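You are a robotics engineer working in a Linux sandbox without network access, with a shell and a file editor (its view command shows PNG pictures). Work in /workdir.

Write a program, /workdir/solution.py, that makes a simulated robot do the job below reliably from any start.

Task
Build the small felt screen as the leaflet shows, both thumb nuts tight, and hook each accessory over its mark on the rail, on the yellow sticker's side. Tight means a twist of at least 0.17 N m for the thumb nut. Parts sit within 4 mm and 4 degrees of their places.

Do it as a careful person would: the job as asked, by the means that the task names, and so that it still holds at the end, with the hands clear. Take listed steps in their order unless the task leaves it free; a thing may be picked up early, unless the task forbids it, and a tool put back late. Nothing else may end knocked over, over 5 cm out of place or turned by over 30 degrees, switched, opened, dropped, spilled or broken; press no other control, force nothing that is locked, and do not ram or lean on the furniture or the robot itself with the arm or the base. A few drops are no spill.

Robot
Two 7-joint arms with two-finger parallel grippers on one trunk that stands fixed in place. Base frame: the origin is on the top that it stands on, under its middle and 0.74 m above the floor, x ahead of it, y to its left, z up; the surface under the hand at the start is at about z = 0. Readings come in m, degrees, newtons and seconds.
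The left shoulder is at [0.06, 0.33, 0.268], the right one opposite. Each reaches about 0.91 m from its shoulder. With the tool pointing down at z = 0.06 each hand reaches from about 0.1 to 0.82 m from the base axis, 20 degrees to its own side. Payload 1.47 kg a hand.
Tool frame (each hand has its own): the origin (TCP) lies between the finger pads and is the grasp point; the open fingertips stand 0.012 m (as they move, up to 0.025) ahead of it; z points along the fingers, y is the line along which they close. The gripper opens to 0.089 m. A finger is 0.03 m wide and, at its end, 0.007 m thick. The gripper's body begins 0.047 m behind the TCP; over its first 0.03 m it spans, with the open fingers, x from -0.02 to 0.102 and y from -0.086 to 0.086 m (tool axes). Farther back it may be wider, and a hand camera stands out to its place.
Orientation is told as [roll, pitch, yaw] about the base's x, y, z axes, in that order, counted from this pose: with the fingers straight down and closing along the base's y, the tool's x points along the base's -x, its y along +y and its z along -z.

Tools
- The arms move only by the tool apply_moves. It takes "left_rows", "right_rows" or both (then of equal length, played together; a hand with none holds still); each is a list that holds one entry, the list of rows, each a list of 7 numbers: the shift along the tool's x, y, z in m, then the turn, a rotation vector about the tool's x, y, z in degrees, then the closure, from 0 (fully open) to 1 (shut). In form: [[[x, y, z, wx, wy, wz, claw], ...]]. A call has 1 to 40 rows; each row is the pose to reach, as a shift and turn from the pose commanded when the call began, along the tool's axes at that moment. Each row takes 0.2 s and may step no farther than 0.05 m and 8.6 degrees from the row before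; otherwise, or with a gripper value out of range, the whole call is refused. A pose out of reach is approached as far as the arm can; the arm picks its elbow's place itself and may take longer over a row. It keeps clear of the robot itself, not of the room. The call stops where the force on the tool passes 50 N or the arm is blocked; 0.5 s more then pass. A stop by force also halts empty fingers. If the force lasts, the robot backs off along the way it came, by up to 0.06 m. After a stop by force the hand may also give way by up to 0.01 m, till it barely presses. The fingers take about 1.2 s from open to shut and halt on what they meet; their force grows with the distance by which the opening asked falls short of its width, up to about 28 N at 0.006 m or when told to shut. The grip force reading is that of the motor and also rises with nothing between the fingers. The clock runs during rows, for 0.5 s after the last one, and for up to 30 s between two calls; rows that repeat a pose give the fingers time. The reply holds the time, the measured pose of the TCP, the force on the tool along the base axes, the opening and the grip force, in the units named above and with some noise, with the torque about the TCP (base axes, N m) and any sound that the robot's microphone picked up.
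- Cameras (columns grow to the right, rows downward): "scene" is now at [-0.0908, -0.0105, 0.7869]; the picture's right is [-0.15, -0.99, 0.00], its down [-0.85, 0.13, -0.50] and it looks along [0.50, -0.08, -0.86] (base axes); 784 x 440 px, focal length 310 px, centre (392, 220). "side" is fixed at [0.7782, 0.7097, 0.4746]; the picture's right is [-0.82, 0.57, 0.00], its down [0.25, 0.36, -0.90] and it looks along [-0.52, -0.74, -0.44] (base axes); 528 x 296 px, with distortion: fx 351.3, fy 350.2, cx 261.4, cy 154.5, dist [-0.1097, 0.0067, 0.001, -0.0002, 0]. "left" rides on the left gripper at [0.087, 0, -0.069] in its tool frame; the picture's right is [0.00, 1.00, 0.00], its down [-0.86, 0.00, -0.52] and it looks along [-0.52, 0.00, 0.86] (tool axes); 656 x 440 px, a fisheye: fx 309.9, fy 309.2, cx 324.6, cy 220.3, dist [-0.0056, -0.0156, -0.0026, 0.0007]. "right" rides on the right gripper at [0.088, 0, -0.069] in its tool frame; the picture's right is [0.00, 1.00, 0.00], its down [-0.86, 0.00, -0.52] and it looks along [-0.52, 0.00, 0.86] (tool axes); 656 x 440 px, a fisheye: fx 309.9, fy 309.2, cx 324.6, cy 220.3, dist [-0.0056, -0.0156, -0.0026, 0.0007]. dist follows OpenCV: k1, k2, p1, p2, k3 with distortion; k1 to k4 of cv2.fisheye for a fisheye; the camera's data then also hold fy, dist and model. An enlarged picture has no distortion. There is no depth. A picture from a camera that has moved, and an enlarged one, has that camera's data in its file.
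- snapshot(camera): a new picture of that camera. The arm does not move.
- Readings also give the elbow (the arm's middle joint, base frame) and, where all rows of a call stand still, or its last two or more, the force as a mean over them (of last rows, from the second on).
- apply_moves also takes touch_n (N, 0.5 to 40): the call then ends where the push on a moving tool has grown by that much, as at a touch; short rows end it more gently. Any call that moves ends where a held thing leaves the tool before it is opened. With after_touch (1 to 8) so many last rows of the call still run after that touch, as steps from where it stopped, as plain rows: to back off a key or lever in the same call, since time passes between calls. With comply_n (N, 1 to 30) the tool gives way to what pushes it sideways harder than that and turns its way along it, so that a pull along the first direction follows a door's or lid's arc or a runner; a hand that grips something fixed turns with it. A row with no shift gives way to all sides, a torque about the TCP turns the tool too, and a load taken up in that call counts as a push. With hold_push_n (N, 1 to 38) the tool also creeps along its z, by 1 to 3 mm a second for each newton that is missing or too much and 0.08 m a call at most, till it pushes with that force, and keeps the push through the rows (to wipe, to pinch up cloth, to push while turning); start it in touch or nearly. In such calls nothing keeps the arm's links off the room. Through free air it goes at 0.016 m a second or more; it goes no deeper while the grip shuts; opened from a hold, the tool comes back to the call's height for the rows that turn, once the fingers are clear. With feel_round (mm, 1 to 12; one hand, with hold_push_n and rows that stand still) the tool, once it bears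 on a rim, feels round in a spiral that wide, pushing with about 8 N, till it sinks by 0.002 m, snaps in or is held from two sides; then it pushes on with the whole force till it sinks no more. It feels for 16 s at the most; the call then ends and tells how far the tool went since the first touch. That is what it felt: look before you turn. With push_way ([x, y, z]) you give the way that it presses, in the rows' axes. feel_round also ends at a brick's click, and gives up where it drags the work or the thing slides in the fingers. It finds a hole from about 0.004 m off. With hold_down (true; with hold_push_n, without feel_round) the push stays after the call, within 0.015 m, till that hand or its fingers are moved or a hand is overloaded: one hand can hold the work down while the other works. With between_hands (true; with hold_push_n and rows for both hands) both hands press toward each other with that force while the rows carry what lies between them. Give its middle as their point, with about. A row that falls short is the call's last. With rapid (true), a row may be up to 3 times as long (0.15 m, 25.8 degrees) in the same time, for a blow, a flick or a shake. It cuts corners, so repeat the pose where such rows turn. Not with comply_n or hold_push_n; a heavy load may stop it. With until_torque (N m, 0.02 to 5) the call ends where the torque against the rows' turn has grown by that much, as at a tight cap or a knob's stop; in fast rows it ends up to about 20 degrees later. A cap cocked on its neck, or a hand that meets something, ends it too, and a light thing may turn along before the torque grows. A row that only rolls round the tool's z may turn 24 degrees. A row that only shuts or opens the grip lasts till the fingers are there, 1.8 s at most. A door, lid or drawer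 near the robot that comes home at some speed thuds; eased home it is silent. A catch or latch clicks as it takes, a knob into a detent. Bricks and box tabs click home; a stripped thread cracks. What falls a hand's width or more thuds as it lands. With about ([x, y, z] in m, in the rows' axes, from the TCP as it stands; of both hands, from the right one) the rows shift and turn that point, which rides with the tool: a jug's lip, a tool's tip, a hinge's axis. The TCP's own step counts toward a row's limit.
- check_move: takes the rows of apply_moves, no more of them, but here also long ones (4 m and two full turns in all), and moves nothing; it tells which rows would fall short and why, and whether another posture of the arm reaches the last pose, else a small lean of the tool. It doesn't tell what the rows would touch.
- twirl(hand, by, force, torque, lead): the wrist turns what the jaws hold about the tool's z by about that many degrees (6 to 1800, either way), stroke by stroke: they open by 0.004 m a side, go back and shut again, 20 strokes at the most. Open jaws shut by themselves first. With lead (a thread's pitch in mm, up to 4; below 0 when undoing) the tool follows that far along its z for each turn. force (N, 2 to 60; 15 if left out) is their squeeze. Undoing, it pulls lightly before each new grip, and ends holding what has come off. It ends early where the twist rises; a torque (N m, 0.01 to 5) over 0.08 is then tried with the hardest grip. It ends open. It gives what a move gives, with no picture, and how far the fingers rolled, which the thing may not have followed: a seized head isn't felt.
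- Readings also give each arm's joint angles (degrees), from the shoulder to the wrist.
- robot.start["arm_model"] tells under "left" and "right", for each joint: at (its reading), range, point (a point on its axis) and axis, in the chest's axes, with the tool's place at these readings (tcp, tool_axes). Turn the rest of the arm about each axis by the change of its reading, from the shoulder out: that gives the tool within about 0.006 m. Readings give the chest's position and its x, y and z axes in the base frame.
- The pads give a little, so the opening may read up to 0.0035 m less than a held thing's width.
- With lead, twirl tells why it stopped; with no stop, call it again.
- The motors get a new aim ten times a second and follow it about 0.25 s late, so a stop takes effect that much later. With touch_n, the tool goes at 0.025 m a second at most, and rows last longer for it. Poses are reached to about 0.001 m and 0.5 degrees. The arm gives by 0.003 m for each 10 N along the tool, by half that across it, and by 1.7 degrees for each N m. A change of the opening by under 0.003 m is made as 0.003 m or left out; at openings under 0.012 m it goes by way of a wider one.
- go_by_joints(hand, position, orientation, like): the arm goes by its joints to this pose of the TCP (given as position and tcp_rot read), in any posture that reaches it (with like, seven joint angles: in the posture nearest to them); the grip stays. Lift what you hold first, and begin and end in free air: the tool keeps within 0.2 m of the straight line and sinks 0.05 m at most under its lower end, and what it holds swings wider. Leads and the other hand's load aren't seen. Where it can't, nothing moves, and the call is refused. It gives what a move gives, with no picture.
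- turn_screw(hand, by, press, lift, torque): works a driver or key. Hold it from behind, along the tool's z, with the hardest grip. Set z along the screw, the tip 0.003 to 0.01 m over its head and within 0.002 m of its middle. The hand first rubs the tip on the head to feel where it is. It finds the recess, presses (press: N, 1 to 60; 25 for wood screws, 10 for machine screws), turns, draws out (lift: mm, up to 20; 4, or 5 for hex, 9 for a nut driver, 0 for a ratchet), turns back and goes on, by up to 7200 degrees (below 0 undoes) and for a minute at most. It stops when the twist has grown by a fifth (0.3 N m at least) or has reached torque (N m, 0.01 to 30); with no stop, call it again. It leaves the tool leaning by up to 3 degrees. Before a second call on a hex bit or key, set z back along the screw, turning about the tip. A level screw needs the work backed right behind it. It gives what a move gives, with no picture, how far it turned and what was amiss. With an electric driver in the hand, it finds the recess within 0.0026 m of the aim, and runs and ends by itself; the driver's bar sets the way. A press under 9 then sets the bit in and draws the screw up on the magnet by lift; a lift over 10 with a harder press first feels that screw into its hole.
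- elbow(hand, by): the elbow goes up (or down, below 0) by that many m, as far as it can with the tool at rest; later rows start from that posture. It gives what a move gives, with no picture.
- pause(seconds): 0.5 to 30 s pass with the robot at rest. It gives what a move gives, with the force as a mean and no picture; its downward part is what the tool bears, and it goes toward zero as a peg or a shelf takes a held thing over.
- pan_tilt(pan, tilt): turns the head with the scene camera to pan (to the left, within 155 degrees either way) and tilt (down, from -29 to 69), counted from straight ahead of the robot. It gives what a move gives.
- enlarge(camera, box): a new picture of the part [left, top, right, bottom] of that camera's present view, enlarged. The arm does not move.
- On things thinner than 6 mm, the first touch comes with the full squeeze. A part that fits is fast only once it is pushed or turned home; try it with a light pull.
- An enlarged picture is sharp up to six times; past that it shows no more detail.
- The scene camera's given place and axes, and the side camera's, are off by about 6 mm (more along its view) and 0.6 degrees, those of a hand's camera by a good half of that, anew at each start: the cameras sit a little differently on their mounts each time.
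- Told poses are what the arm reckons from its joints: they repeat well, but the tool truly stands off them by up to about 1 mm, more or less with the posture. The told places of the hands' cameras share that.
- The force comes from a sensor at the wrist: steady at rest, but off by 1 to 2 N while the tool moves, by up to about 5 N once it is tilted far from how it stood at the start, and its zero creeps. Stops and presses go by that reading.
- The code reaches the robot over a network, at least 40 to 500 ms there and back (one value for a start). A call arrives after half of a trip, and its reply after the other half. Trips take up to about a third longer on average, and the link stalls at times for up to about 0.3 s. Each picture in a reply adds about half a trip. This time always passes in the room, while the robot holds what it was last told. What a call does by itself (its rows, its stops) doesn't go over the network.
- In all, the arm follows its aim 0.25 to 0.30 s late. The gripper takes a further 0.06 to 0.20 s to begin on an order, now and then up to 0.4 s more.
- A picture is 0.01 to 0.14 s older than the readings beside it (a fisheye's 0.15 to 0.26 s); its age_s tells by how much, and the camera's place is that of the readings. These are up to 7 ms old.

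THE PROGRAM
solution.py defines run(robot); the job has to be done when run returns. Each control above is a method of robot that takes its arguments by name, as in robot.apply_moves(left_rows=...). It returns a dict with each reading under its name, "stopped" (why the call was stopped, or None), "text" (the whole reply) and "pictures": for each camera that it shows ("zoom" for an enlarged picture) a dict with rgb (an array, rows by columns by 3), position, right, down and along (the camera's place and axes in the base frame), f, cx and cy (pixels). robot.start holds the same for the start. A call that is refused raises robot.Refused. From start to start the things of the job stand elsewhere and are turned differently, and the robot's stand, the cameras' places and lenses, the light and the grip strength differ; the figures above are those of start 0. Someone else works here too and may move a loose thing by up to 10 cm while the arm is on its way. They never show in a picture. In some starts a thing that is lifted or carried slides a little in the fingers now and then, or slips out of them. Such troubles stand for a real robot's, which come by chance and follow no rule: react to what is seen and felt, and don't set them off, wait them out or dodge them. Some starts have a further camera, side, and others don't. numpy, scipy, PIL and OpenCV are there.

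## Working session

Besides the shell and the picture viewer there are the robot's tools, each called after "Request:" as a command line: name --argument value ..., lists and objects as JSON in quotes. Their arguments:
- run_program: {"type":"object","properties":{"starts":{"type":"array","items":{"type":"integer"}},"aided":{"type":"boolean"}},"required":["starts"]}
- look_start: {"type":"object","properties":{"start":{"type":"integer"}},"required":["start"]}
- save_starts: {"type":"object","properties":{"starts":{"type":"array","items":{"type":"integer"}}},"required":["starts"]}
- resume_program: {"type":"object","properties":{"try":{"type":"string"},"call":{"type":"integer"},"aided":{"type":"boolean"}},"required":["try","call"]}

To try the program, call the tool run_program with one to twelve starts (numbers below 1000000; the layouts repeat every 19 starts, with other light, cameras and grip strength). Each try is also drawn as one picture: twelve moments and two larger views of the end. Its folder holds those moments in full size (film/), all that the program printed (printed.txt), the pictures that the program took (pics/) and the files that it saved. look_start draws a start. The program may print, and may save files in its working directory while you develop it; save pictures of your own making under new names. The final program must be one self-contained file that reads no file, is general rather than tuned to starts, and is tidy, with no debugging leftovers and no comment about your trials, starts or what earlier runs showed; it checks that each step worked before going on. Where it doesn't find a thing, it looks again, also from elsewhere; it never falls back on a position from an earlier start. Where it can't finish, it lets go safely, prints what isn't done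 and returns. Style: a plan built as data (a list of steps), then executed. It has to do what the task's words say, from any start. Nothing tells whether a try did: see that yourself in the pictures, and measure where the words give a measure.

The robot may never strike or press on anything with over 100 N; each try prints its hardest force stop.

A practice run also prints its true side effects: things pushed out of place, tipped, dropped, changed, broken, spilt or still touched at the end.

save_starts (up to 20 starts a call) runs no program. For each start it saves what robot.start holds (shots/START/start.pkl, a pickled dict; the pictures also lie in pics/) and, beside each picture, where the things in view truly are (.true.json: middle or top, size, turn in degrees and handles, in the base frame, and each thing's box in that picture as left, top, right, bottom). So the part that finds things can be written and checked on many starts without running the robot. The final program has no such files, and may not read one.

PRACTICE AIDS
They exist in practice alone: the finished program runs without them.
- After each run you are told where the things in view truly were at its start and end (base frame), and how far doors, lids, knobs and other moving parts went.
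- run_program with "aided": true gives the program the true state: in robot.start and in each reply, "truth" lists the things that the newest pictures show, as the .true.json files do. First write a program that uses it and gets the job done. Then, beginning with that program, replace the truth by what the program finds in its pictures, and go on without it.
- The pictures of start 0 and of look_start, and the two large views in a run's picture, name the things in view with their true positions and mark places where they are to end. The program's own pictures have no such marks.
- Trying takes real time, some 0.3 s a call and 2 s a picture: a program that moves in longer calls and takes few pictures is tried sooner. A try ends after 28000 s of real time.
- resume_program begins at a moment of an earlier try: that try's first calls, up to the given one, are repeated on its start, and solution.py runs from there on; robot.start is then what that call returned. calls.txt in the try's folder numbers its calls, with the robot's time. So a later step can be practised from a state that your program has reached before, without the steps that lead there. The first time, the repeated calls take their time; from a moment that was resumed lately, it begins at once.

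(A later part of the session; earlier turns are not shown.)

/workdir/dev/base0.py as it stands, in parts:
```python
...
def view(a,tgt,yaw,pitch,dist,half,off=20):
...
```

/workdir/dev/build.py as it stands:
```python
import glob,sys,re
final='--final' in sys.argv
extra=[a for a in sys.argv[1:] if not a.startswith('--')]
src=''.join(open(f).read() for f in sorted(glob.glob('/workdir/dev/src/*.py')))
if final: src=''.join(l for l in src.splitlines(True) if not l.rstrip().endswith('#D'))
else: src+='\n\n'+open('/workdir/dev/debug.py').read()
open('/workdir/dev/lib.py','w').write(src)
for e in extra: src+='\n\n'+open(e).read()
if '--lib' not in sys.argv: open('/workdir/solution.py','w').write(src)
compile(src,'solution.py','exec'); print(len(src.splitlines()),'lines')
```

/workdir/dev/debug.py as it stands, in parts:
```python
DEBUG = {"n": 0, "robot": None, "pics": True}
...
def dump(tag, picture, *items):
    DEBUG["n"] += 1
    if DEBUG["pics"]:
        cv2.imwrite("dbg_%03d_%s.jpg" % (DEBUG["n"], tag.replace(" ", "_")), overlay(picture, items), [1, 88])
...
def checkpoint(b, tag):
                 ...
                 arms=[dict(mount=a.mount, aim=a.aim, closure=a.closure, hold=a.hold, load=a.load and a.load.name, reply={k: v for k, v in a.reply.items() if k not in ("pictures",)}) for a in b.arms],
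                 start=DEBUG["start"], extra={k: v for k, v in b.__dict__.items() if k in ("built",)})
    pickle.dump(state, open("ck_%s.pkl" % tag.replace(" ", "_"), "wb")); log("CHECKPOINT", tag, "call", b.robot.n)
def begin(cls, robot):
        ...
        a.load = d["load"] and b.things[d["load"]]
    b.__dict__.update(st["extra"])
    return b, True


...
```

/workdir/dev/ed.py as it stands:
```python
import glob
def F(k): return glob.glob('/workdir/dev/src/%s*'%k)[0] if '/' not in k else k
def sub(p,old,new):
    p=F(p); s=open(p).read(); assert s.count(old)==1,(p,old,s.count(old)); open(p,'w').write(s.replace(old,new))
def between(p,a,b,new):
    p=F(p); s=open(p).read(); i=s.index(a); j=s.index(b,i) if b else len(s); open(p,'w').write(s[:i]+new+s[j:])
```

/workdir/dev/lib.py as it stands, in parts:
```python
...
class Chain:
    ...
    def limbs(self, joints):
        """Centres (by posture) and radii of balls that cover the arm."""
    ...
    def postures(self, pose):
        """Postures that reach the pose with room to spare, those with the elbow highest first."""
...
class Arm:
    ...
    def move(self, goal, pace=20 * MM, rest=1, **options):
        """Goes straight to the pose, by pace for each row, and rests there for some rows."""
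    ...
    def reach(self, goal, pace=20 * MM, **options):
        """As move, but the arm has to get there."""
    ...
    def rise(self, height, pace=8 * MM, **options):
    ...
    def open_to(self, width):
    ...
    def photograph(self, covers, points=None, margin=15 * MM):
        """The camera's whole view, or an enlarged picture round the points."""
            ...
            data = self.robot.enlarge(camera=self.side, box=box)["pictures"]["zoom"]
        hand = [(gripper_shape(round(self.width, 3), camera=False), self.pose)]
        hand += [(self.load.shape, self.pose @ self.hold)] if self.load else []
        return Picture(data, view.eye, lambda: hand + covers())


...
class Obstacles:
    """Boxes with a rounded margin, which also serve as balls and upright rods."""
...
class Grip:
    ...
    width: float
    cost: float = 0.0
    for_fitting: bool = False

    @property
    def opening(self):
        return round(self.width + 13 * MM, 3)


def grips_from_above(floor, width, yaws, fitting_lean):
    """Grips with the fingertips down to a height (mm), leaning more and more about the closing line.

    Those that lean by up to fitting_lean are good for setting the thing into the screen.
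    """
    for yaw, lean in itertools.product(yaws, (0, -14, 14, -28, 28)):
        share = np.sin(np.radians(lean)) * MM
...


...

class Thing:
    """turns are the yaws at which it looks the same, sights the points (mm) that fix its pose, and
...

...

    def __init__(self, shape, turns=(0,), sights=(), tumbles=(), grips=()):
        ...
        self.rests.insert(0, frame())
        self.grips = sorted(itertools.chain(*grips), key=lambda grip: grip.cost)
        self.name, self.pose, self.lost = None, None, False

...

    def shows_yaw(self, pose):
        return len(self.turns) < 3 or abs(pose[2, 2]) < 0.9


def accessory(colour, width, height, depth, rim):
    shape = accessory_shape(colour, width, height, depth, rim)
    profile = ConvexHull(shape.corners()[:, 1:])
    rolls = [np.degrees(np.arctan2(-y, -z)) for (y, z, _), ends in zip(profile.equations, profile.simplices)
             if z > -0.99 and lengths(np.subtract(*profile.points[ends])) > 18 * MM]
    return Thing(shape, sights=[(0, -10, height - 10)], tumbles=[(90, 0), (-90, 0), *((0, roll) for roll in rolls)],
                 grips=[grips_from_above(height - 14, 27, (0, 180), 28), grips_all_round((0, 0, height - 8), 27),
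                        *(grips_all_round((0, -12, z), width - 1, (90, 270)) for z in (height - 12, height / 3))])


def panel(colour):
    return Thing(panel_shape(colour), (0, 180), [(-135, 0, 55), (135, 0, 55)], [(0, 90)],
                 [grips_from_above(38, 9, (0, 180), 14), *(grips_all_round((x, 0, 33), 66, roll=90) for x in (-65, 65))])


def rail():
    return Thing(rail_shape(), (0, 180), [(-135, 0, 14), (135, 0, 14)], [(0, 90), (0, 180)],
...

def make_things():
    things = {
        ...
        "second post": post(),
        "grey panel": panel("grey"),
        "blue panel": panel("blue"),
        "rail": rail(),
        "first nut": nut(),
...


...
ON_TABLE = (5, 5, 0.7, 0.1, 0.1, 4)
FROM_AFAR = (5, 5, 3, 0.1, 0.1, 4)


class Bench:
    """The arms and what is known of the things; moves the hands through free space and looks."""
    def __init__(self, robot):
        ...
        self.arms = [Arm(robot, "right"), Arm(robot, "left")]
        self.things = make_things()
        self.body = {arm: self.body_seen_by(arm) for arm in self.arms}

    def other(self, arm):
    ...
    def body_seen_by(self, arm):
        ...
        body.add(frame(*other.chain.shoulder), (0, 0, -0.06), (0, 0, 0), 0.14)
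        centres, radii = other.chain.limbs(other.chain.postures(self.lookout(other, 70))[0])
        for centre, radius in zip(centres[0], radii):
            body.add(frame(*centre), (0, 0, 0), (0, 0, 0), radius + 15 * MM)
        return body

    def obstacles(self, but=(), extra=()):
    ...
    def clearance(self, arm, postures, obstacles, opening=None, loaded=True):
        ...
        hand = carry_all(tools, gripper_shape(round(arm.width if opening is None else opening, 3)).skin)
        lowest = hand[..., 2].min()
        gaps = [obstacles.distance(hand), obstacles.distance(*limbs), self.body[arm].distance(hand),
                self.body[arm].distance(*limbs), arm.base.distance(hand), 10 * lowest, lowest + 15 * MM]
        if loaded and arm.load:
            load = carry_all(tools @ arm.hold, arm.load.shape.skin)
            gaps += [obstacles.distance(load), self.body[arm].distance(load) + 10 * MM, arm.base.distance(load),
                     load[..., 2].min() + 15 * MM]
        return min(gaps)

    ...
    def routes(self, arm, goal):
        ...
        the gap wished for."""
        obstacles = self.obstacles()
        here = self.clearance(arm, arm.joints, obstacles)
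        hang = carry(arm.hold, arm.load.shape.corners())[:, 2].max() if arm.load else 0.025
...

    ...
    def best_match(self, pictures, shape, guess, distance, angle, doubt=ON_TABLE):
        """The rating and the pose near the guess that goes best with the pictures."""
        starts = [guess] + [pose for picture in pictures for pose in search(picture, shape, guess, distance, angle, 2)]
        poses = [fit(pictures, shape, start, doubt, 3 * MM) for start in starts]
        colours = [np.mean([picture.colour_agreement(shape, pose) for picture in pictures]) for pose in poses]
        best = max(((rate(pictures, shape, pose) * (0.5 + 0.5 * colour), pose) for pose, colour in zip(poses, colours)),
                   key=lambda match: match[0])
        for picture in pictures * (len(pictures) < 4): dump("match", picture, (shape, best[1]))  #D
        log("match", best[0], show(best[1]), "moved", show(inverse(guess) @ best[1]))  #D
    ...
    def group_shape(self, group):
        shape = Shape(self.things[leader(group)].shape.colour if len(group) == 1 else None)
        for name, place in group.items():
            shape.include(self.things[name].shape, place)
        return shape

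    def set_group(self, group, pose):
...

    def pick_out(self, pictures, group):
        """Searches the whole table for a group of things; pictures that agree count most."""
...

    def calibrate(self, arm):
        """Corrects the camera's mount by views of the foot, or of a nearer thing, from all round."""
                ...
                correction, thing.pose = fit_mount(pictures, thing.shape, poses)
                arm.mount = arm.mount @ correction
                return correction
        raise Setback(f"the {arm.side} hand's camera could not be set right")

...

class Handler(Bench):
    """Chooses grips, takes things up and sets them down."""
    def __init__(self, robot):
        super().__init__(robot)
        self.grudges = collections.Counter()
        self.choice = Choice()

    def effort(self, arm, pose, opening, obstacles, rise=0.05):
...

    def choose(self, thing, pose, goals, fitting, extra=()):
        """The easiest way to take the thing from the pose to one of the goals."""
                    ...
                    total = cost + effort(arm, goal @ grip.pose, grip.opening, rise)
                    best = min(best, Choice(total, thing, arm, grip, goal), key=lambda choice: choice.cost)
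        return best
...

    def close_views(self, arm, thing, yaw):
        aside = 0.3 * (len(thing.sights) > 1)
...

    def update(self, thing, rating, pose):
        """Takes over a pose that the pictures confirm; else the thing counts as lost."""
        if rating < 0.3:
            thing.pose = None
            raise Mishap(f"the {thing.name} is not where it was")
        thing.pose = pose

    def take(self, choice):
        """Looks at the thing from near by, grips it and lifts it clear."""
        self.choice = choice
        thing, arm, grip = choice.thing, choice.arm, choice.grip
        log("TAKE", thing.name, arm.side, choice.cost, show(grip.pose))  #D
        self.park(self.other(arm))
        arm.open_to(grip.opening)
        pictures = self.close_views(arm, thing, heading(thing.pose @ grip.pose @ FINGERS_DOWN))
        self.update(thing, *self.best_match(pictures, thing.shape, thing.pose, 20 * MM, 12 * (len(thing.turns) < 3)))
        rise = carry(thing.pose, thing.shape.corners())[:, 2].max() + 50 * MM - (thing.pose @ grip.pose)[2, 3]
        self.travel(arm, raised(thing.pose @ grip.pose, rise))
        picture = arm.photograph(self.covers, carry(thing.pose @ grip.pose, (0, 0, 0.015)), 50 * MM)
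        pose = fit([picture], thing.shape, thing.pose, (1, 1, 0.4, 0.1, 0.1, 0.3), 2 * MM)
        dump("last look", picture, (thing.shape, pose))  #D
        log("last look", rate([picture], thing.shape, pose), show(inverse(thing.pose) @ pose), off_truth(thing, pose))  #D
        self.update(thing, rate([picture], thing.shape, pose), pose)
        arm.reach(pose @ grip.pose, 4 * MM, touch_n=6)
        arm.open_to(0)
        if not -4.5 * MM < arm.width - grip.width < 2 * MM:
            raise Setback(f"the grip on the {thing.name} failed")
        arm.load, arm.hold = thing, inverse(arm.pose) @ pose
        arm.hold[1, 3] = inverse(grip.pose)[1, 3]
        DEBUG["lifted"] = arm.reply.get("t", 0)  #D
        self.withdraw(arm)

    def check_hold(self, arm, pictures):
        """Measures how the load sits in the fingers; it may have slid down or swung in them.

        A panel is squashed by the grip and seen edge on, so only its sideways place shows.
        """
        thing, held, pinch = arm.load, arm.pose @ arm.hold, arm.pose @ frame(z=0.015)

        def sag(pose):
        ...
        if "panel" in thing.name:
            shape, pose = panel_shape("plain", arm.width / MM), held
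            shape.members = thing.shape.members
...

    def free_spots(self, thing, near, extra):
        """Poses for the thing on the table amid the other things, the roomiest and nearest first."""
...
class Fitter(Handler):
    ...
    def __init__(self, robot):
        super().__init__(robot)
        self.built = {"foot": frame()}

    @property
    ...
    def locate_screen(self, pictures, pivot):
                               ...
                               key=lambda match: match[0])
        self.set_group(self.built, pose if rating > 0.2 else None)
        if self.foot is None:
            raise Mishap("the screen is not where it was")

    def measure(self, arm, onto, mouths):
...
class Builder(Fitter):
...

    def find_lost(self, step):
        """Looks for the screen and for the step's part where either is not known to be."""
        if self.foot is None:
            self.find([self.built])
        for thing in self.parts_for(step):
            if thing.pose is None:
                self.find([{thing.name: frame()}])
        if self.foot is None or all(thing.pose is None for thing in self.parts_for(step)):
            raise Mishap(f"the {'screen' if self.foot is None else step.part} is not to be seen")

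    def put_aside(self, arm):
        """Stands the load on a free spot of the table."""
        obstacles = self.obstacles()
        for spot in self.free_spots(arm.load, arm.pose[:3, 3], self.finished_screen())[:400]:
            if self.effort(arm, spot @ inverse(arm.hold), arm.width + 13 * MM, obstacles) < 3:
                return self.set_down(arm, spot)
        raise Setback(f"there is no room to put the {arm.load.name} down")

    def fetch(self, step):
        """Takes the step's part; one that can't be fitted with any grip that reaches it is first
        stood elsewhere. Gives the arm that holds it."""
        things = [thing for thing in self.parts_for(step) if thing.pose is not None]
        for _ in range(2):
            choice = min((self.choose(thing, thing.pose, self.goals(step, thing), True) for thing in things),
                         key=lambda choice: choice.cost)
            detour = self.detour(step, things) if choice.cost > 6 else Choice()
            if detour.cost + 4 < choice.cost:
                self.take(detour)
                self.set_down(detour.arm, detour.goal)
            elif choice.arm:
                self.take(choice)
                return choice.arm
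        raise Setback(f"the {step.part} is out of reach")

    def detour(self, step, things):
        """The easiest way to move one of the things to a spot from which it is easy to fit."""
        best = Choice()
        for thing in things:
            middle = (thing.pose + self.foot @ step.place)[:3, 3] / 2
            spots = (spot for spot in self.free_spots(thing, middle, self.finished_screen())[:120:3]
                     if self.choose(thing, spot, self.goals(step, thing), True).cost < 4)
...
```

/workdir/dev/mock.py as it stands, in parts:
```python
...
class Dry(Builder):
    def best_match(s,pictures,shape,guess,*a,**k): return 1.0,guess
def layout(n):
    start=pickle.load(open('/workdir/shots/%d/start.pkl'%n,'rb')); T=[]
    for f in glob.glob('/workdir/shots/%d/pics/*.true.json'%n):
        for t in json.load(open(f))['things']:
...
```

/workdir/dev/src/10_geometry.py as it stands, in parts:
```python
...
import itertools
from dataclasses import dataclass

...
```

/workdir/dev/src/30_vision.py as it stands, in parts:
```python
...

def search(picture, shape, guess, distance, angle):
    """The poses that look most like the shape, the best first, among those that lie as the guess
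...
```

```bash
cd /workdir/dev; python3 - <<'EOF'
from ed import *
sub('10','from dataclasses import dataclass','from dataclasses import dataclass, replace')
sub('45','''        return round(self.width + 13 * MM, 3)

''','''        return round(self.width + 13 * MM, 3)

    def eased(self):
        """The grip itself and then, unless it is for fitting, with less and less of the pads on the thing."""
        easings = [(0, 0)] if self.for_fitting else itertools.product((0, 3, 6, 9), (0, -4, 4, -9, 9))
        for back, aside in sorted(easings, key=lambda easing: np.abs(easing).sum()):
            yield replace(self, pose=self.pose @ frame(aside * MM, 0, -back * MM), cost=self.cost + (back + abs(aside)) / 7)

''')
between('45','def grips_from_above','class Thing','''def fitting_grips(floor, width, yaws, leans):
    """Grips from above with the fingertips down to a height (mm), leaning about the closing line."""
    for yaw, lean in itertools.product(yaws, {*leans, *np.negative(leans)}):
        share = np.sin(np.radians(lean)) * MM
        tips = frame(yaw=yaw) @ frame(-14 * share, 0, floor * MM + 16 * abs(share), pitch=lean)
        yield Grip(tips @ FINGERS_DOWN @ frame(z=-fingertip_reach(width * MM)), width * MM, 0.0, True)


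def grips_all_round(point, width, yaws=(0, 180), roll=0):
    """Grips on a point (mm) from all round the closing line: the thing's y, turned by yaw and roll."""
    for yaw, lean in itertools.product(yaws, range(0, 360, 15)):
        pinch = frame(*np.array(point) * MM, roll=roll) @ frame(yaw=yaw, pitch=lean) @ FINGERS_DOWN
        yield Grip(pinch @ frame(z=11 * MM - fingertip_reach(width * MM)), width * MM, 0.5, False)


''')
sub('45','''    cost: float = 0.0
    for_fitting: bool = False
''','''    cost: float
    for_fitting: bool
''')
sub('45','''        self.grips = sorted(itertools.chain(*grips), key=lambda grip: grip.cost)
''','''        self.grips = list(itertools.chain(*grips))
''')
sub('45','''        return len(self.turns) < 3 or abs(pose[2, 2]) < 0.9
''','''        return len(self.turns) < 3 or abs(pose[2, 2]) < 0.9

    def usable_grips(self, poses, fitting=False):
        """The grips to which a hand can come down at all these poses, each with its cost; the cheapest first."""
        own, usable = Obstacles().add_thing(self.shape, frame()), []

        def is_free(grip):
            shut, opened = (carry(grip.pose, gripper_shape(width).skin) for width in (grip.width, grip.opening))
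            return all(carry(pose, shut)[:, 2].min() > 1.2 * MM for pose in poses) and all(
                own.distance(opened + pose[2, :3] * height) > 1 * MM for pose in poses for height in (0, 0.02, 0.04))

        for grip in self.grips:
            hands = np.array(poses) @ grip.pose
            leans = [180 - tilt(hand) for hand in hands]
            if grip.for_fitting >= fitting and max(leans) < 62 and np.abs(hands[:, 2, 1]).max() < 0.35:
                usable += [(eased.cost + np.mean(leans) / 14, eased)
                           for eased in itertools.islice(filter(is_free, grip.eased()), 1)]
        return sorted(usable, key=lambda entry: entry[0])
''')
between('45','                 grips=[grips_from_above(height','def make_things','''                 grips=[fitting_grips(height - 14, 27, (0, 180), (0, 14, 28)), grips_all_round((0, 0, height - 8), 27),
                        *(grips_all_round((0, -12, z), width - 1, (90, 270)) for z in (height - 12, height / 3))])


def long_part(shape, sight, rolls, floor):
    """A part that lies along x. Two hands can hold it at once, a little to either side of its middle."""
    _, width, height = np.ptp(shape.corners(), axis=0) / MM
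    grips = [fitting_grips(floor, width, (0, 180), (0, 14))]
    for x in (-40, 40):
        grips += [grips_all_round((x, 0, floor + 10), width), grips_all_round((x, 0, height / 2), height, roll=90)]
    return Thing(shape, (0, 180), [(-135, 0, sight), (135, 0, sight)], [(0, roll) for roll in rolls], grips)


def post():
    grips = []
    for width, yaws in ((20, (0, 180)), (26, (90, 270))):
        grips += [fitting_grips(124, width, yaws, (0, 14, 28)), grips_all_round((0, 0, 138), width, yaws)]
    return Thing(post_shape(), (0, 180), [(0, 0, 150)], [(0, 90), (90, 0)], grips)


def nut():
    turns = range(0, 360, 30)
    return Thing(nut_shape(), turns, [(0, 0, 15)], [(0, 68), (0, 90), (0, 180)],
                 [fitting_grips(6, 25, turns, (0,)), grips_all_round((0, 0, 16), 25, turns)])


''')
sub('45','''panel("grey"),
        "blue panel": panel("blue"),
        "rail": rail(),''','''long_part(panel_shape("grey"), 55, [90], 38),
        "blue panel": long_part(panel_shape("blue"), 55, [90], 38),
        "rail": long_part(rail_shape(), 14, [90, 180], 2),''')
sub('45','floor + 10), width)','min(floor + 11, height - 5)), width)')

# ---- bench
sub('50','''FROM_AFAR = (5, 5, 3, 0.1, 0.1, 4)
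''','''FROM_AFAR = (5, 5, 3, 0.1, 0.1, 4)
LEANING = (5, 5, 8, 6, 6, 4)
OVERLOOKS = (30, -10, -45), (55, 10, -28, -60)
''')
sub('50','''        self.things = make_things()
''','''        self.things = make_things()
        self.groups = [dict(group) for group in GROUPS]
''')
sub('50','''        centres, radii = other.chain.limbs(other.chain.postures(self.lookout(other, 70))[0])
        for centre, radius in zip(centres[0], radii):
            body.add(frame(*centre), (0, 0, 0), (0, 0, 0), radius + 15 * MM)
        return body
''','''        return body.add_limbs(other.chain, other.chain.postures(self.lookout(other, 70))[0])
''')
sub('50','''        lowest = hand[..., 2].min()
        gaps = [obstacles.distance(hand), obstacles.distance(*limbs), self.body[arm].distance(hand),
                self.body[arm].distance(*limbs), arm.base.distance(hand), 10 * lowest, lowest + 15 * MM]
''','''        lowest = hand[..., 2].min()
        gaps = [obstacles.distance(hand), obstacles.distance(*limbs), self.body[arm].distance(hand),
                self.body[arm].distance(*limbs), arm.base.distance(hand)]
''')
sub('50','''self.body[arm].distance(load) + 10 * MM, arm.base.distance(load),
                     load[..., 2].min() + 15 * MM]
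        return min(gaps)''','''self.body[arm].distance(load) + 10 * MM, arm.base.distance(load)]
            lowest = min(lowest, load[..., 2].min())
        return min(*gaps, 10 * lowest, lowest + 15 * MM)''')
sub('50','''        obstacles = self.obstacles()
        here = ''','''        other = self.other(arm)
        obstacles = self.obstacles(extra=other.hand_and_load()).add_limbs(other.chain, other.joints)
        here = ''')
sub('40','''        hand = [(gripper_shape(round(self.width, 3), camera=False), self.pose)]
        hand += [(self.load.shape, self.pose @ self.hold)] if self.load else []
        return Picture(data, view.eye, lambda: hand + covers())
''','''        hand = self.hand_and_load(camera=False)
        return Picture(data, view.eye, lambda: hand + covers())

    def hand_and_load(self, camera=True):
        """Their shapes and poses."""
        load = [(self.load.shape, self.pose @ self.hold)] if self.load else []
        return [(gripper_shape(round(self.width, 3), camera), self.pose), *load]
''')
sub('50','''        starts = [guess] + [pose for picture in pictures for pose in search(picture, shape, guess, distance, angle, 2)]
        poses = [fit(pictures, shape, start, doubt, 3 * MM) for start in starts]
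        colours = [np.mean([picture.colour_agreement(shape, pose) for picture in pictures]) for pose in poses]
        best = max(((rate(pictures, shape, pose) * (0.5 + 0.5 * colour), pose) for pose, colour in zip(poses, colours)),
                   key=lambda match: match[0])
''','''        starts = [guess]
        for picture in pictures:
            starts += itertools.islice(search(picture, shape, guess, distance, angle), 2)
        poses = [fit(pictures, shape, start, doubt, 3 * MM) for start in starts]
        best = max(((likeness(pictures, shape, pose), pose) for pose in poses), key=lambda match: match[0])
''')
sub('30','''def search(picture''','''def likeness(pictures, shape, pose):
    """As rate, but the colours count too, and so does it if little of the shape is in view."""
    colour = np.mean([picture.colour_agreement(shape, pose) for picture in pictures])
    in_view = sum(picture.edge_agreement(shape, pose)[1] for picture in pictures)
    return rate(pictures, shape, pose) * (0.5 + 0.5 * colour) * min(1, in_view / 0.3)


def search(picture''')
between('50','    def pick_out','    def calibrate','''    def group_of(self, thing):
        return next(group for group in self.groups if thing.name in group)

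    def regroup(self, thing, group, place):
        del self.group_of(thing)[thing.name]
        group[thing.name] = place
        self.groups = [other for other in self.groups if other and other is not group] + [group]

    def overlook(self, azimuths):
        """Each arm's pictures of the table from high up."""
        views = {arm: [] for arm in self.arms}
        for arm in self.arms:
            self.park(self.other(arm))
            for azimuth in azimuths:
                self.travel(arm, self.lookout(arm, azimuth))
                views[arm].append(arm.photograph(self.covers))
        return views

    def pick_out(self, pictures, group, rests):
        """The poses on the whole table that look like the group; the best first, by how well the
        pictures agree on them."""
        thing, shape = self.things[leader(group)], self.group_shape(group)
        others, finds = self.obstacles(), []
        for (index, picture), rest in itertools.product(enumerate(pictures), rests):
            starts = search(picture, shape, shifted(rest, (0.42, -0.1, 0)), 0.7, 180 * thing.shows_yaw(rest))
            free = (start for start in itertools.islice(starts, 40) if others.distance(carry(start, shape.skin)) > -11 * MM)
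            for start in itertools.islice(free, 3):
                pose = fit([picture], shape, start, FROM_AFAR, 4 * MM)
                pose[2] = start[2]
                seen = fit([picture], shape, pose, FROM_AFAR, 3 * MM)
                rating, in_view = picture.edge_agreement(shape, seen)
                rating *= picture.colour_agreement(shape, seen) * min(1, in_view / 0.7)
                finds.append((rating * (1 - picture.spill(shape, pose)) ** 2, index, pose))

        def score(rating, _, pose):
            return rating * sum(max([rating ** 2 for rating, source, other in finds
                                     if source == index and thing.offset(pose, other) < 30 * MM], default=0)
                                for index in range(len(pictures)))

        ranked = []
        for find in sorted(finds, key=lambda find: -score(*find)):
            if score(*find) > 0.02 and all(lengths(carry(find[2] - pose, shape.middle)) > 30 * MM for pose in ranked):
                ranked.append(find[2])
                if len(ranked) < 4: log("pick out", thing.name, score(*find), show(find[2]))  #D
        return ranked

    def inspect(self, group, guess, rests, distance):
        """Searches round the guess in a pair of near views, and tells whether the group is there."""
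        thing, shape = self.things[leader(group)], self.group_shape(group)
        self.set_group(group, guess)
        middle, margin = carry(guess, shape.middle), distance + lengths(shape.corners() - shape.middle).max()
        arm = min(self.arms, key=lambda arm: abs(lengths((middle - arm.chain.shoulder)[:2]) - 0.35))
        self.park(self.other(arm))
        try:
            pictures = [self.look(arm, middle, heading(guess), np.clip(1.6 * margin, 0.2, 0.3), margin, aside)
                        for aside in (-0.35, 0.35)]
        except Setback:
            return False
        starts = [shifted(rest, (middle - carry(rest, shape.middle)) * (1, 1, 0)) for rest in rests]
        starts += [guess] * (min(abs(rest[2, 3] - guess[2, 3]) for rest in rests) > 2 * MM)
        matches = [self.best_match(pictures, shape, start, distance, 180 * thing.shows_yaw(start)) for start in starts]
        for _, pose in sorted(matches, key=lambda match: -match[0])[:3]:
            leaning = fit(pictures, shape, pose, LEANING, 8 * MM, frame(*carry(pose, shape.middle)))
            matches.append((likeness(pictures, shape, leaning) - 0.08, leaning))
        rating, pose = max(matches, key=lambda match: match[0] + 0.1 * (tilt(match[1]) < 10))
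        log("INSPECT", thing.name, rating, show(pose), "of", np.array([m[0] for m in matches]), off_truth(thing, pose @ group[thing.name]))  #D
        for picture in pictures: dump("inspect", picture, (shape, pose)); stash(thing.name, picture, pose=pose, width=arm.width)  #D
        self.set_group(group, pose if rating > 0.5 else None)
        return rating > 0.5

    def guesses(self, group, rests):
        """Where a group may be and how far from there: where it was last, then wherever it seems
        to be in pictures of the whole table, then in more of them from elsewhere."""
        name, pictures = leader(group), []
        if self.things[name].pose is not None:
            yield self.things[name].pose @ inverse(group[name]), 0.11
        for azimuths in OVERLOOKS:
            self.set_group(group, None)
            pictures += sum(self.overlook(azimuths).values(), [])
            yield from ((pose, 0.06) for pose in self.pick_out(pictures, group, rests)[:4])

    def locate(self, group, rests):
        """Makes sure where a group is. One that is not to be found stays lost and has no pose."""
        found = any(self.inspect(group, guess, rests, distance) for guess, distance in self.guesses(group, rests))
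        for name in group:
            self.things[name].lost = not found
        if not found:
            self.set_group(group, None)

    def survey(self):
        """Finds the things and sets the hands' cameras right."""
        for arm in self.arms:
            arm.rise(SAFE_HEIGHT - arm.pose[2, 3], 20 * MM)
        pictures = []
        for azimuths in OVERLOOKS:
            missing = [group for group in self.groups if self.things[leader(group)].pose is None]
            pictures += sum(self.overlook(azimuths).values(), []) if missing else []
            for group in missing:
                self.set_group(group, next(iter(self.pick_out(pictures, group, [frame()])), None))
        for name in ("leaflet", "foot"):
            if self.things[name].pose is None:
                raise Setback(f"the {name} is not to be seen")
        for arm in self.arms[::-1]:
            self.calibrate(arm)
        for group in self.groups[2:]:
            self.locate(group, [frame()])

''')
sub('50','''                arm.mount = arm.mount @ correction
                return correction
''','''                arm.mount = arm.mount @ correction
                return
''')
EOF
grep -n "gripper_shape" src/*.py | cut -c1-150
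```

```text
src/20_shapes.py:259:def gripper_shape(opening, camera=True):
src/40_motion.py:196:        return [(gripper_shape(round(self.width, 3), camera), self.pose), *load]
src/45_things.py:66:            shut, opened = (carry(grip.pose, gripper_shape(width).skin) for width in (grip.width, grip.opening))
src/50_bench.py:52:        hand = carry_all(tools, gripper_shape(round(arm.width if opening is None else opening, 3)).skin)
src/60_hands.py:57:            if own.distance(carry(grip.pose, gripper_shape(grip.opening).skin)) < 1 * MM:
src/60_hands.py:140:        skin = carry(arm.hold, arm.load.shape.skin) if arm.load else gripper_shape(round(arm.width, 3)).skin
```

```bash
cd /workdir/dev; python3 - <<'EOF'
from ed import *
sub('50','''        shape = Shape(self.things[leader(group)].shape.colour if len(group) == 1 else None)
        for name, place in group.items():
            shape.include(self.things[name].shape, place)
        return shape
''','''        if len(group) == 1 and np.allclose(group[leader(group)], frame()):
            return self.things[leader(group)].shape
        shape = Shape()
        for name, place in group.items():
            shape.include(self.things[name].shape, place)
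        return shape
''')
sub('50','''        starts = [shifted(rest, (middle - carry(rest, shape.middle)) * (1, 1, 0)) for rest in rests]
        starts += [guess] * (min(abs(rest[2, 3] - guess[2, 3]) for rest in rests) > 2 * MM)
''','''        starts = [guess] + [shifted(rest, (middle - carry(rest, shape.middle)) * (1, 1, 0))
                            for rest in rests if np.abs(rest[2] - guess[2]).max() > 0.003]
''')
sub('50','''    def overlook(self''','''    def lose(self, thing, reason):
        """Has the thing looked for again, and apart from it what it stood with."""
        for name in self.group_of(thing):
            self.things[name].lost = True
        self.regroup(thing, {}, frame())
        return Mishap(f"the {thing.name} {reason}")

    def overlook(self''')
between('50','    def overlook(self','    def pick_out','''    def overlook(self, azimuths):
        """Pictures of the table from high up, by both hands' cameras."""
        pictures = []
        for arm in self.arms:
            self.park(self.other(arm))
            for azimuth in azimuths:
                self.travel(arm, self.lookout(arm, azimuth))
                pictures.append(arm.photograph(self.covers))
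        return pictures

''')
sub('50','pictures += sum(self.overlook(azimuths).values(), [])\n','pictures += self.overlook(azimuths)\n')
sub('50','sum(self.overlook(azimuths).values(), []) if','self.overlook(azimuths) if')

between('60','    def choose','    def close_views','''    def choose(self, thing, pose, goals, fitting):
        """The easiest way to take the thing from the pose to one of the goals, which all lie alike."""
        if not goals:
            return Choice()
        obstacles = self.obstacles([thing])
        rise = self.free_height(carry(goals[0], thing.shape.skin), obstacles) + 20 * MM
        best, efforts = Choice(), {}

        def effort(arm, hand, opening, rise=0.05):
            key = arm, (hand.round(4) + 0.0).tobytes(), opening
            if key not in efforts:
                efforts[key] = self.effort(arm, hand, opening, obstacles, rise)
            return efforts[key]

        for (cost, grip), arm in itertools.product(thing.usable_grips([pose, goals[0]], fitting), self.arms):
            cost += self.grudge(thing, arm, pose @ grip.pose)
            if cost < best.cost:
                cost += effort(arm, pose @ grip.pose, grip.opening)
            for goal in goals:
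                if cost < best.cost:
                    total = cost + effort(arm, goal @ grip.pose, grip.opening, rise)
                    best = min(best, Choice(total, thing, arm, grip, goal), key=lambda choice: choice.cost)
        return best

    def grudge(self, thing, arm, hand):
        """What speaks against a hand's pose: that the same or a similar one has failed."""
        return sum(0.8 + 3 * max(0, 1 - gap_between(hand, failed)[1] / 40)
                   for failed in self.failures[thing, arm])

''')
sub('60','''        self.grudges = collections.Counter()
        self.choice = Choice()
''','''        self.failures = collections.defaultdict(list)
        self.last_try = None
''')
between('60','    def update','    def check_hold','''    def update(self, thing, rating, pose):
        """Takes over a pose that the pictures confirm; else the thing counts as lost."""
        if rating < 0.35:
            raise self.lose(thing, "is not where it was")
        thing.pose = pose

    def take(self, choice):
        """Looks at the thing from near by, grips it and lifts it clear."""
        thing, arm, grip = choice.thing, choice.arm, choice.grip
        self.last_try = thing, arm, thing.pose @ grip.pose
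        log("TAKE", thing.name, arm.side, choice.cost, show(grip.pose))  #D
        self.park(self.other(arm))
        arm.open_to(grip.opening)
        pictures = self.close_views(arm, thing, heading(thing.pose @ grip.pose @ FINGERS_DOWN))
        self.update(thing, *self.best_match(pictures, thing.shape, thing.pose, 20 * MM, 12 * thing.shows_yaw(thing.pose)))
        rise = carry(thing.pose, thing.shape.corners())[:, 2].max() + 50 * MM - (thing.pose @ grip.pose)[2, 3]
        self.travel(arm, raised(thing.pose @ grip.pose, rise))
        picture = arm.photograph(self.covers, carry(thing.pose @ grip.pose, (0, 0, 0.015)), 50 * MM)
        pose = fit([picture], thing.shape, thing.pose, (1, 1, 0.4, 0.1, 0.1, 0.3), 2 * MM)
        dump("last look", picture, (thing.shape, pose))  #D
        log("last look", rate([picture], thing.shape, pose), show(inverse(thing.pose) @ pose), off_truth(thing, pose))  #D
        self.update(thing, rate([picture], thing.shape, pose), pose)
        self.regroup(thing, {}, frame())
        self.grasp(arm, thing, grip)
        self.withdraw(arm)

    @staticmethod
    def grasp(arm, thing, grip):
        """Goes the last bit to the thing and shuts the fingers on it."""
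        thing.lost = True
        arm.reach(thing.pose @ grip.pose, 4 * MM, touch_n=6)
        arm.open_to(0)
        if not -4.5 * MM < arm.width - grip.width < 2 * MM:
            raise Setback(f"the grip on the {thing.name} failed")
        arm.load, arm.hold, thing.lost = thing, inverse(arm.pose) @ thing.pose, False
        arm.hold[1, 3] = inverse(grip.pose)[1, 3]
        DEBUG["lifted"] = arm.reply.get("t", 0)  #D

''')
sub('60','panel_shape("plain", arm.width / MM)','panel_shape("plain", min(arm.width / MM, 9))')
between('60','    def free_spots',None,'''    def free_spots(self, thing, rest, near, extra):
        """Poses for the thing on the table amid the other things, the roomiest and nearest first."""
        obstacles = self.obstacles([thing], extra)
        corners = [carry(other.pose, other.shape.corners())[:, :2] for other in self.standing([self.things["leaflet"]])]
        amid = Delaunay(np.vstack([*corners, *(arm.chain.shoulder[:2] for arm in self.arms)]))
        centred, spots = shifted(rest, carry(rest, thing.shape.middle) * (-1, -1, 0)), []
        for x, y, yaw in itertools.product(np.arange(0.14, 0.6, 0.03), np.arange(-0.6, 0.6, 0.03), range(0, 360, 45)):
            pose = frame(x, y, 0, yaw) @ centred
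            if amid.find_simplex(carry(pose, thing.shape.corners())[:, :2]).min() >= 0:
                gap = obstacles.distance(carry(pose, thing.shape.skin[::3]))
                cramped = max(0, 0.26 - min(lengths((x, y) - arm.chain.shoulder[:2]) for arm in self.arms))
                if gap > 20 * MM:
                    spots.append((lengths((x, y) - near[:2]) + 8 * max(0, 0.07 - gap) + 8 * cramped, pose))
        return [pose for _, pose in sorted(spots, key=lambda spot: spot[0])]

    def set_down(self, arm, spot):
        """Stands the load on the table; it has to be looked at again before it is taken."""
        thing = arm.load
        self.travel(arm, raised(spot @ inverse(arm.hold), 40 * MM))
        thing.pose = spot
        self.check_hold(arm, [arm.photograph(self.covers)])
        arm.move(raised(spot @ inverse(arm.hold), 12 * MM), 4 * MM, touch_n=4)
        if not arm.move(raised(arm.aim, -22 * MM), 1 * MM, rest=0, touch_n=3):
            raise Setback(f"the {thing.name} does not reach the table")
        log("set down", thing.name, show(inverse(spot) @ arm.pose @ arm.hold), arm.force)  #D
        self.release(arm)
        thing.pose, thing.lost = spot, True

    def meetings(self, giver, taker):
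        """Grips for the taker that are nearer to the load's top than the giver's, each with a pose
        of the load in the air at which both hands lean down toward it."""
        thing, held = giver.load, inverse(giver.hold)
        hand = Obstacles().add_thing(gripper_shape(round(giver.width, 3)), held)
        for rest in thing.rests:
            for _, grip in thing.usable_grips([rest]):
                up, across = -held[:3, 2] - grip.pose[:3, 2], held[:3, 2] - grip.pose[:3, 2]
                skin = carry(grip.pose, gripper_shape(grip.opening).skin)
                if not 0.5 < lengths(across) < 1.5 or hand.distance(skin) < 20 * MM:
                    continue
                up, across = up / lengths(up), across / lengths(across) * np.sign(taker.chain.shoulder[1])
                turned = frame()
                turned[:3, :3] = np.cross(across, up), across, up
                turned[:3, 3] = -carry(turned, (held + grip.pose)[:3, 3] / 2)
                for x, yaw in itertools.product((0.36, 0.28, 0.44), (0, 30, -30)):
                    yield grip, frame(x, 0, 0.36, yaw) @ turned

    def hand_over(self, giver):
        """Passes the load to the other hand, which gets it more nearly upright."""
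        taker, thing, obstacles = self.other(giver), giver.load, self.obstacles()
        for grip, pose in self.meetings(giver, taker):
            if (self.effort(giver, pose @ inverse(giver.hold), giver.width, obstacles) < 4
                    and self.effort(taker, pose @ grip.pose, grip.opening, obstacles) < 4):
                break
        else:
            raise Setback(f"the {thing.name} cannot be turned over")
        self.travel(giver, pose @ inverse(giver.hold))
        taker.open_to(grip.opening)
        self.travel(taker, pose @ grip.pose @ frame(z=-0.07))
        picture = taker.photograph(giver.hand_and_load)
        thing.pose = fit([picture], thing.shape, giver.pose @ giver.hold, (2, 3, 3, 1, 2, 1), 8 * MM,
                         pose @ frame(*thing.shape.middle))
        dump("meeting", picture, (thing.shape, thing.pose))  #D
        log("meeting", rate([picture], thing.shape, thing.pose), show(inverse(giver.pose @ giver.hold) @ thing.pose), off_truth(thing, thing.pose))  #D
        try:
            self.grasp(taker, thing, grip)
        finally:
            leaver = giver if taker.load else taker
            leaver.load = None
            leaver.open_to(min(leaver.width + 13 * MM, FULL_OPENING))
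            leaver.move(leaver.aim @ frame(z=-0.07), 8 * MM)
            self.park(leaver)
''')
sub('70','''        self.built = {"foot": frame()}
''','''        self.built = self.group_of(self.things["foot"])
''')
sub('70','''        self.set_group(self.built, pose if rating > 0.2 else None)
        if self.foot is None:
            raise Mishap("the screen is not where it was")
''','''        if rating < 0.2:
            self.things["foot"].lost = True
            raise Mishap("the screen is not where it was")
        self.set_group(self.built, pose)
''')
between('70','    def find_lost',None,'''    def find_lost(self, step):
        """Looks for what is lost, and gives the parts that would do for the step."""
        for group in list(self.groups):
            thing = self.things[leader(group)]
            if thing.lost and not any(arm.load is thing for arm in self.arms):
                self.locate(group, thing.rests if len(group) == 1 else [frame()])
        things = [thing for thing in self.parts_for(step) if thing.pose is not None]
        if self.foot is None or not things:
            raise Mishap(f"the {'screen' if self.foot is None else step.part} is not to be seen")
        return things

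    def put_aside(self, arm):
        """Sets the load on a free spot of the table, as nearly upright as the grip allows."""
        obstacles = self.obstacles()
        for rest in arm.load.rests:
            if tilt(rest @ inverse(arm.hold)) > 110:
                for spot in self.free_spots(arm.load, rest, arm.pose[:3, 3], self.finished_screen())[:400]:
                    if self.effort(arm, spot @ inverse(arm.hold), arm.width + 13 * MM, obstacles) < 3:
                        return self.set_down(arm, spot)
        raise Setback(f"there is no room to put the {arm.load.name} down")

    def detour(self, step, thing):
        """The easiest way to move the thing to a spot from which it is easy to fit, or else to
        one where it lies more nearly upright."""
        middle = (thing.pose + self.foot @ step.place)[:3, 3] / 2
        for rest in thing.rests:
            if (tilt(rest) == 0 or tilt(rest) < tilt(thing.pose) - 30) and thing.usable_grips([thing.pose, rest]):
                spots = (spot for spot in self.free_spots(thing, rest, middle, self.finished_screen())[:120:3]
                         if tilt(rest) or self.choose(thing, spot, self.goals(step, thing), True).cost < 4)
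                choice = self.choose(thing, thing.pose, list(itertools.islice(spots, 12)), False)
                if choice.arm:
                    return choice
        return Choice()

    def fetch(self, step):
        """Takes the step's part, and gives the arm that holds it. A part that can't be fitted with
        any grip that reaches it is first set down elsewhere or turned upright."""
        for _ in range(5):
            things = self.find_lost(step)
            direct = cheapest(self.choose(thing, thing.pose, self.goals(step, thing), True) for thing in things)
            detour = cheapest(self.detour(step, thing) for thing in things if direct.cost > 6)
            if detour.cost + 4 < direct.cost:
                self.take(detour)
                self.set_down(detour.arm, detour.goal)
            elif direct.arm:
                self.take(direct)
                return direct.arm
            else:
                lift = cheapest(self.choose(thing, thing.pose, [raised(thing.pose, 0.1)], False)
                                for thing in things if tilt(thing.pose) > 45)
                if not lift.arm:
                    break
                self.take(lift)
                self.hand_over(lift.arm)
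                self.put_aside(self.other(lift.arm))
        raise Setback(f"the {step.part} is out of reach")

    def confirm(self, arm, thing, step):
        """Checks by picture that the part sits at its place, and counts it as built if so."""
        self.regroup(thing, self.built, step.place)
        thing.pose = self.foot @ step.place
        pictures = self.close_views(arm, thing, heading(arm.pose @ FINGERS_DOWN))
        self.locate_screen(pictures, step.place)
        place = self.foot @ step.place
        pivot = place @ frame(*thing.sights.mean(0))
        pose = fit(pictures, thing.shape, place, (2, 2, 0.7, 3, 1, 1), 4 * MM, pivot)
        rating, offset = rate(pictures, thing.shape, pose), thing.offset(pose, place, thing.sights)
        log("CONFIRM", thing.name, rating, offset * 1e3, show(inverse(pivot) @ pose @ inverse(place) @ pivot))  #D
        for picture in pictures: dump("confirm", picture, (thing.shape, pose))  #D
        if rating < 0.45 or offset > 2.5 * MM:
            raise self.lose(thing, "does not sit at its place")

    def attempt(self, step, tries):
        arm = next((arm for arm in self.arms if arm.load), None)
        if arm and (tries % 2 == 0 or self.things["foot"].lost or tilt(inverse(arm.hold)) < 149):
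            self.put_aside(arm)
            arm = None
        arm = arm or self.fetch(step)
        thing, obstacles = arm.load, self.obstacles()
        rise = self.free_height(carry(self.foot @ step.place, thing.shape.skin), obstacles)
        goal = min(self.goals(step, thing), key=lambda goal: self.effort(
            arm, goal @ inverse(arm.hold), arm.width + 13 * MM, obstacles, rise + 20 * MM))
        self.travel(arm, raised(goal @ inverse(arm.hold), rise))
        thing.pose = goal
        step.method(self, arm, inverse(self.foot) @ goal, step.onto)
        self.release(arm)
        self.confirm(arm, thing, step)

    def back_off(self):
        """Lifts a hand that is low clear, with its load if it has one."""
        for arm in self.arms:
            if arm.pose[2, 3] < 0.3 or (arm.closure == 1 and not arm.load):
                (self.withdraw if arm.load else self.release)(arm)

    def perform(self, step):
        """Tries a step till it works, and tells whether it did."""
        for tries in range(ATTEMPTS):
            try:
                if tries:
                    self.back_off()
                self.attempt(step, tries)
                return True
            except Setback as setback:
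                print(f"{step}: {setback}")
                log("SETBACK", str(step), str(setback))  #D
                if self.last_try and not isinstance(setback, Mishap):
                    thing, arm, hand = self.last_try
                    self.failures[thing, arm].append(hand)
        return False
''')
sub('60','''class Handler(Bench):''','''def cheapest(choices):
    return min(choices, key=lambda choice: choice.cost, default=Choice())


class Handler(Bench):''')
sub('60','best = min(best, Choice(total, thing, arm, grip, goal), key=lambda choice: choice.cost)','best = cheapest([best, Choice(total, thing, arm, grip, goal)])')
# dev helpers
sub('/workdir/dev/debug.py','''extra={k: v for k, v in b.__dict__.items() if k in ("built",)})''','''groups=b.groups, lost={k: t.lost for k, t in b.things.items()})''')
sub('/workdir/dev/debug.py','''    b.__dict__.update(st["extra"])
''','''    b.groups = st["groups"]; b.built = b.group_of(b.things["foot"])
    for k, v in st["lost"].items(): b.things[k].lost = v
''')
sub('/workdir/dev/debug.py','''    DEBUG["n"] += 1
''','''    DEBUG["n"] += 1
''')
sub('/workdir/dev/mock.py','''    def best_match(s,pictures,shape,guess,*a,**k): return 1.0,guess
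''','''    def best_match(s,pictures,shape,guess,*a,**k): return 1.0,guess
    def grasp(s,arm,thing,grip): s.choice=Choice(grip=grip); Builder.grasp(arm,thing,grip)
    def inspect(s,group,guess,rests,distance): s.set_group(group,guess); return True
''')
EOF
python3 build.py --lib; time python3 mock.py
```

```text
2101 lines
 0 ok   4s  por:0.0 por:0.0 par:0.0 par:0.0 ral:0.5 nur:0.9 nul:1.5 pol:1.3 cul:1.3 hol:1.3 dil:4.3
 1 ok   6s  por:0.6 por:0.7 par:0.1 par:0.0 rar:0.5 nur:0.9 nur:0.9 por:1.3 cur:1.3 hor:1.3 dir:3.7
 2 ok   8s  por:0.0 por:0.2 par:0.0 par:0.0 rar:0.6 nur:0.9 nur:1.4 por:6.5 cur:1.3 hor:3.3 dir:4.8
 3 ok  12s  por:0.0 por:0.0 pal:0.5 par:4.2 ral:0.5 nur:1.4 nul:8.8 nur:1.3 pol:1.3 cul:1.3 hol:1.4 dil:1.3
 4 ok   8s  por:0.0 por:1.0 par:0.0 par:0.0 ral:0.5 nur:0.9 nul:0.9 pol:6.0 cur:1.6 hol:1.3 dil:1.7
 5 ok   7s ['post holder'] por:0.0 por:0.3 par:0.0 par:0.0 rar:2.9 nur:0.9 nul:0.9 pol:1.3 cul:1.3 hol:1.5 dir:2.6 dil:1.3
 6 ok  10s  por:0.0 por:1.0 par:0.0 par:0.0 rar:0.5 nur:0.9 nul:0.0 nur:0.9 pol:1.3 cul:2.3 hor:1.3 dir:1.3
 7 ok   5s  por:1.0 por:0.8 par:0.0 par:0.0 rar:0.5 nur:0.9 nul:0.9 por:1.8 cur:1.3 hol:1.3 dir:1.3
 8 ok   5s ['post holder'] por:0.9 por:2.0 par:0.0 pal:0.0 rar:0.5 nul:0.9 nul:1.4 pol:1.3 cul:1.3 hol:1.3 dil:3.3
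 9 ok  12s ['post holder'] por:0.0 por:1.0 par:0.0 par:0.0 ral:0.5 nur:0.9 nul:3.9 nur:1.5 pol:2.4 cul:1.3 hor:1.3 dil:2.9 dir:1.3
10 ok  10s  por:0.8 por:2.0 par:0.0 par:0.0 rar:0.5 nul:0.9 nul:3.1 nur:0.9 por:4.3 cur:1.3 hor:1.3 dil:1.3
11 ok   9s  por:0.3 por:0.9 par:0.0 par:0.0 rar:0.5 nur:1.6 nul:2.6 nur:0.9 por:1.3 cul:4.5 hol:1.3 dil:1.3
12 FAIL 6  37s  por:0.0 por:0.9 par:0.0 pal:0.0 rar:0.5 nul:0.9
      SETBACK nut at +150 mm along the foot the nut is out of reach
      SETBACK nut at +150 mm along the foot the nut is out of reach
      SETBACK nut at +150 mm along the foot the nut is out of reach
13 ok   4s  por:0.0 por:0.0 par:0.3 par:4.2 rar:0.5 nul:0.9 nur:1.2 por:1.3 cul:1.3 hol:3.3 dil:5.4
14 ok   9s  por:0.0 por:0.0 par:0.6 par:0.8 rar:0.5 nur:0.9 nul:3.0 nur:0.9 pol:1.3 cul:4.0 hor:1.3 dil:1.3
15 ok   5s  por:0.0 por:0.0 par:0.2 par:0.0 rar:0.5 nul:2.2 nur:3.0 por:1.3 cul:1.3 hor:1.3 dir:5.8
16 ok   5s  por:0.0 por:0.0 pal:0.1 pal:1.9 ral:0.5 nul:0.9 nul:0.9 por:3.3 cul:1.3 hol:1.9 dil:1.3
17 ok   6s  por:0.0 por:0.1 pal:0.0 pal:1.0 ral:0.5 nul:0.9 nur:3.6 pol:1.3 cul:1.3 hol:1.3 dil:4.4
18 ok   5s ['post holder'] por:0.1 por:0.9 par:0.0 par:1.0 ral:0.5 nur:0.9 nur:0.9 pol:4.0 cul:1.3 hor:1.3 dir:1.3
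real	1m26.832s
user	2m44.362s
sys	0m3.133s
```

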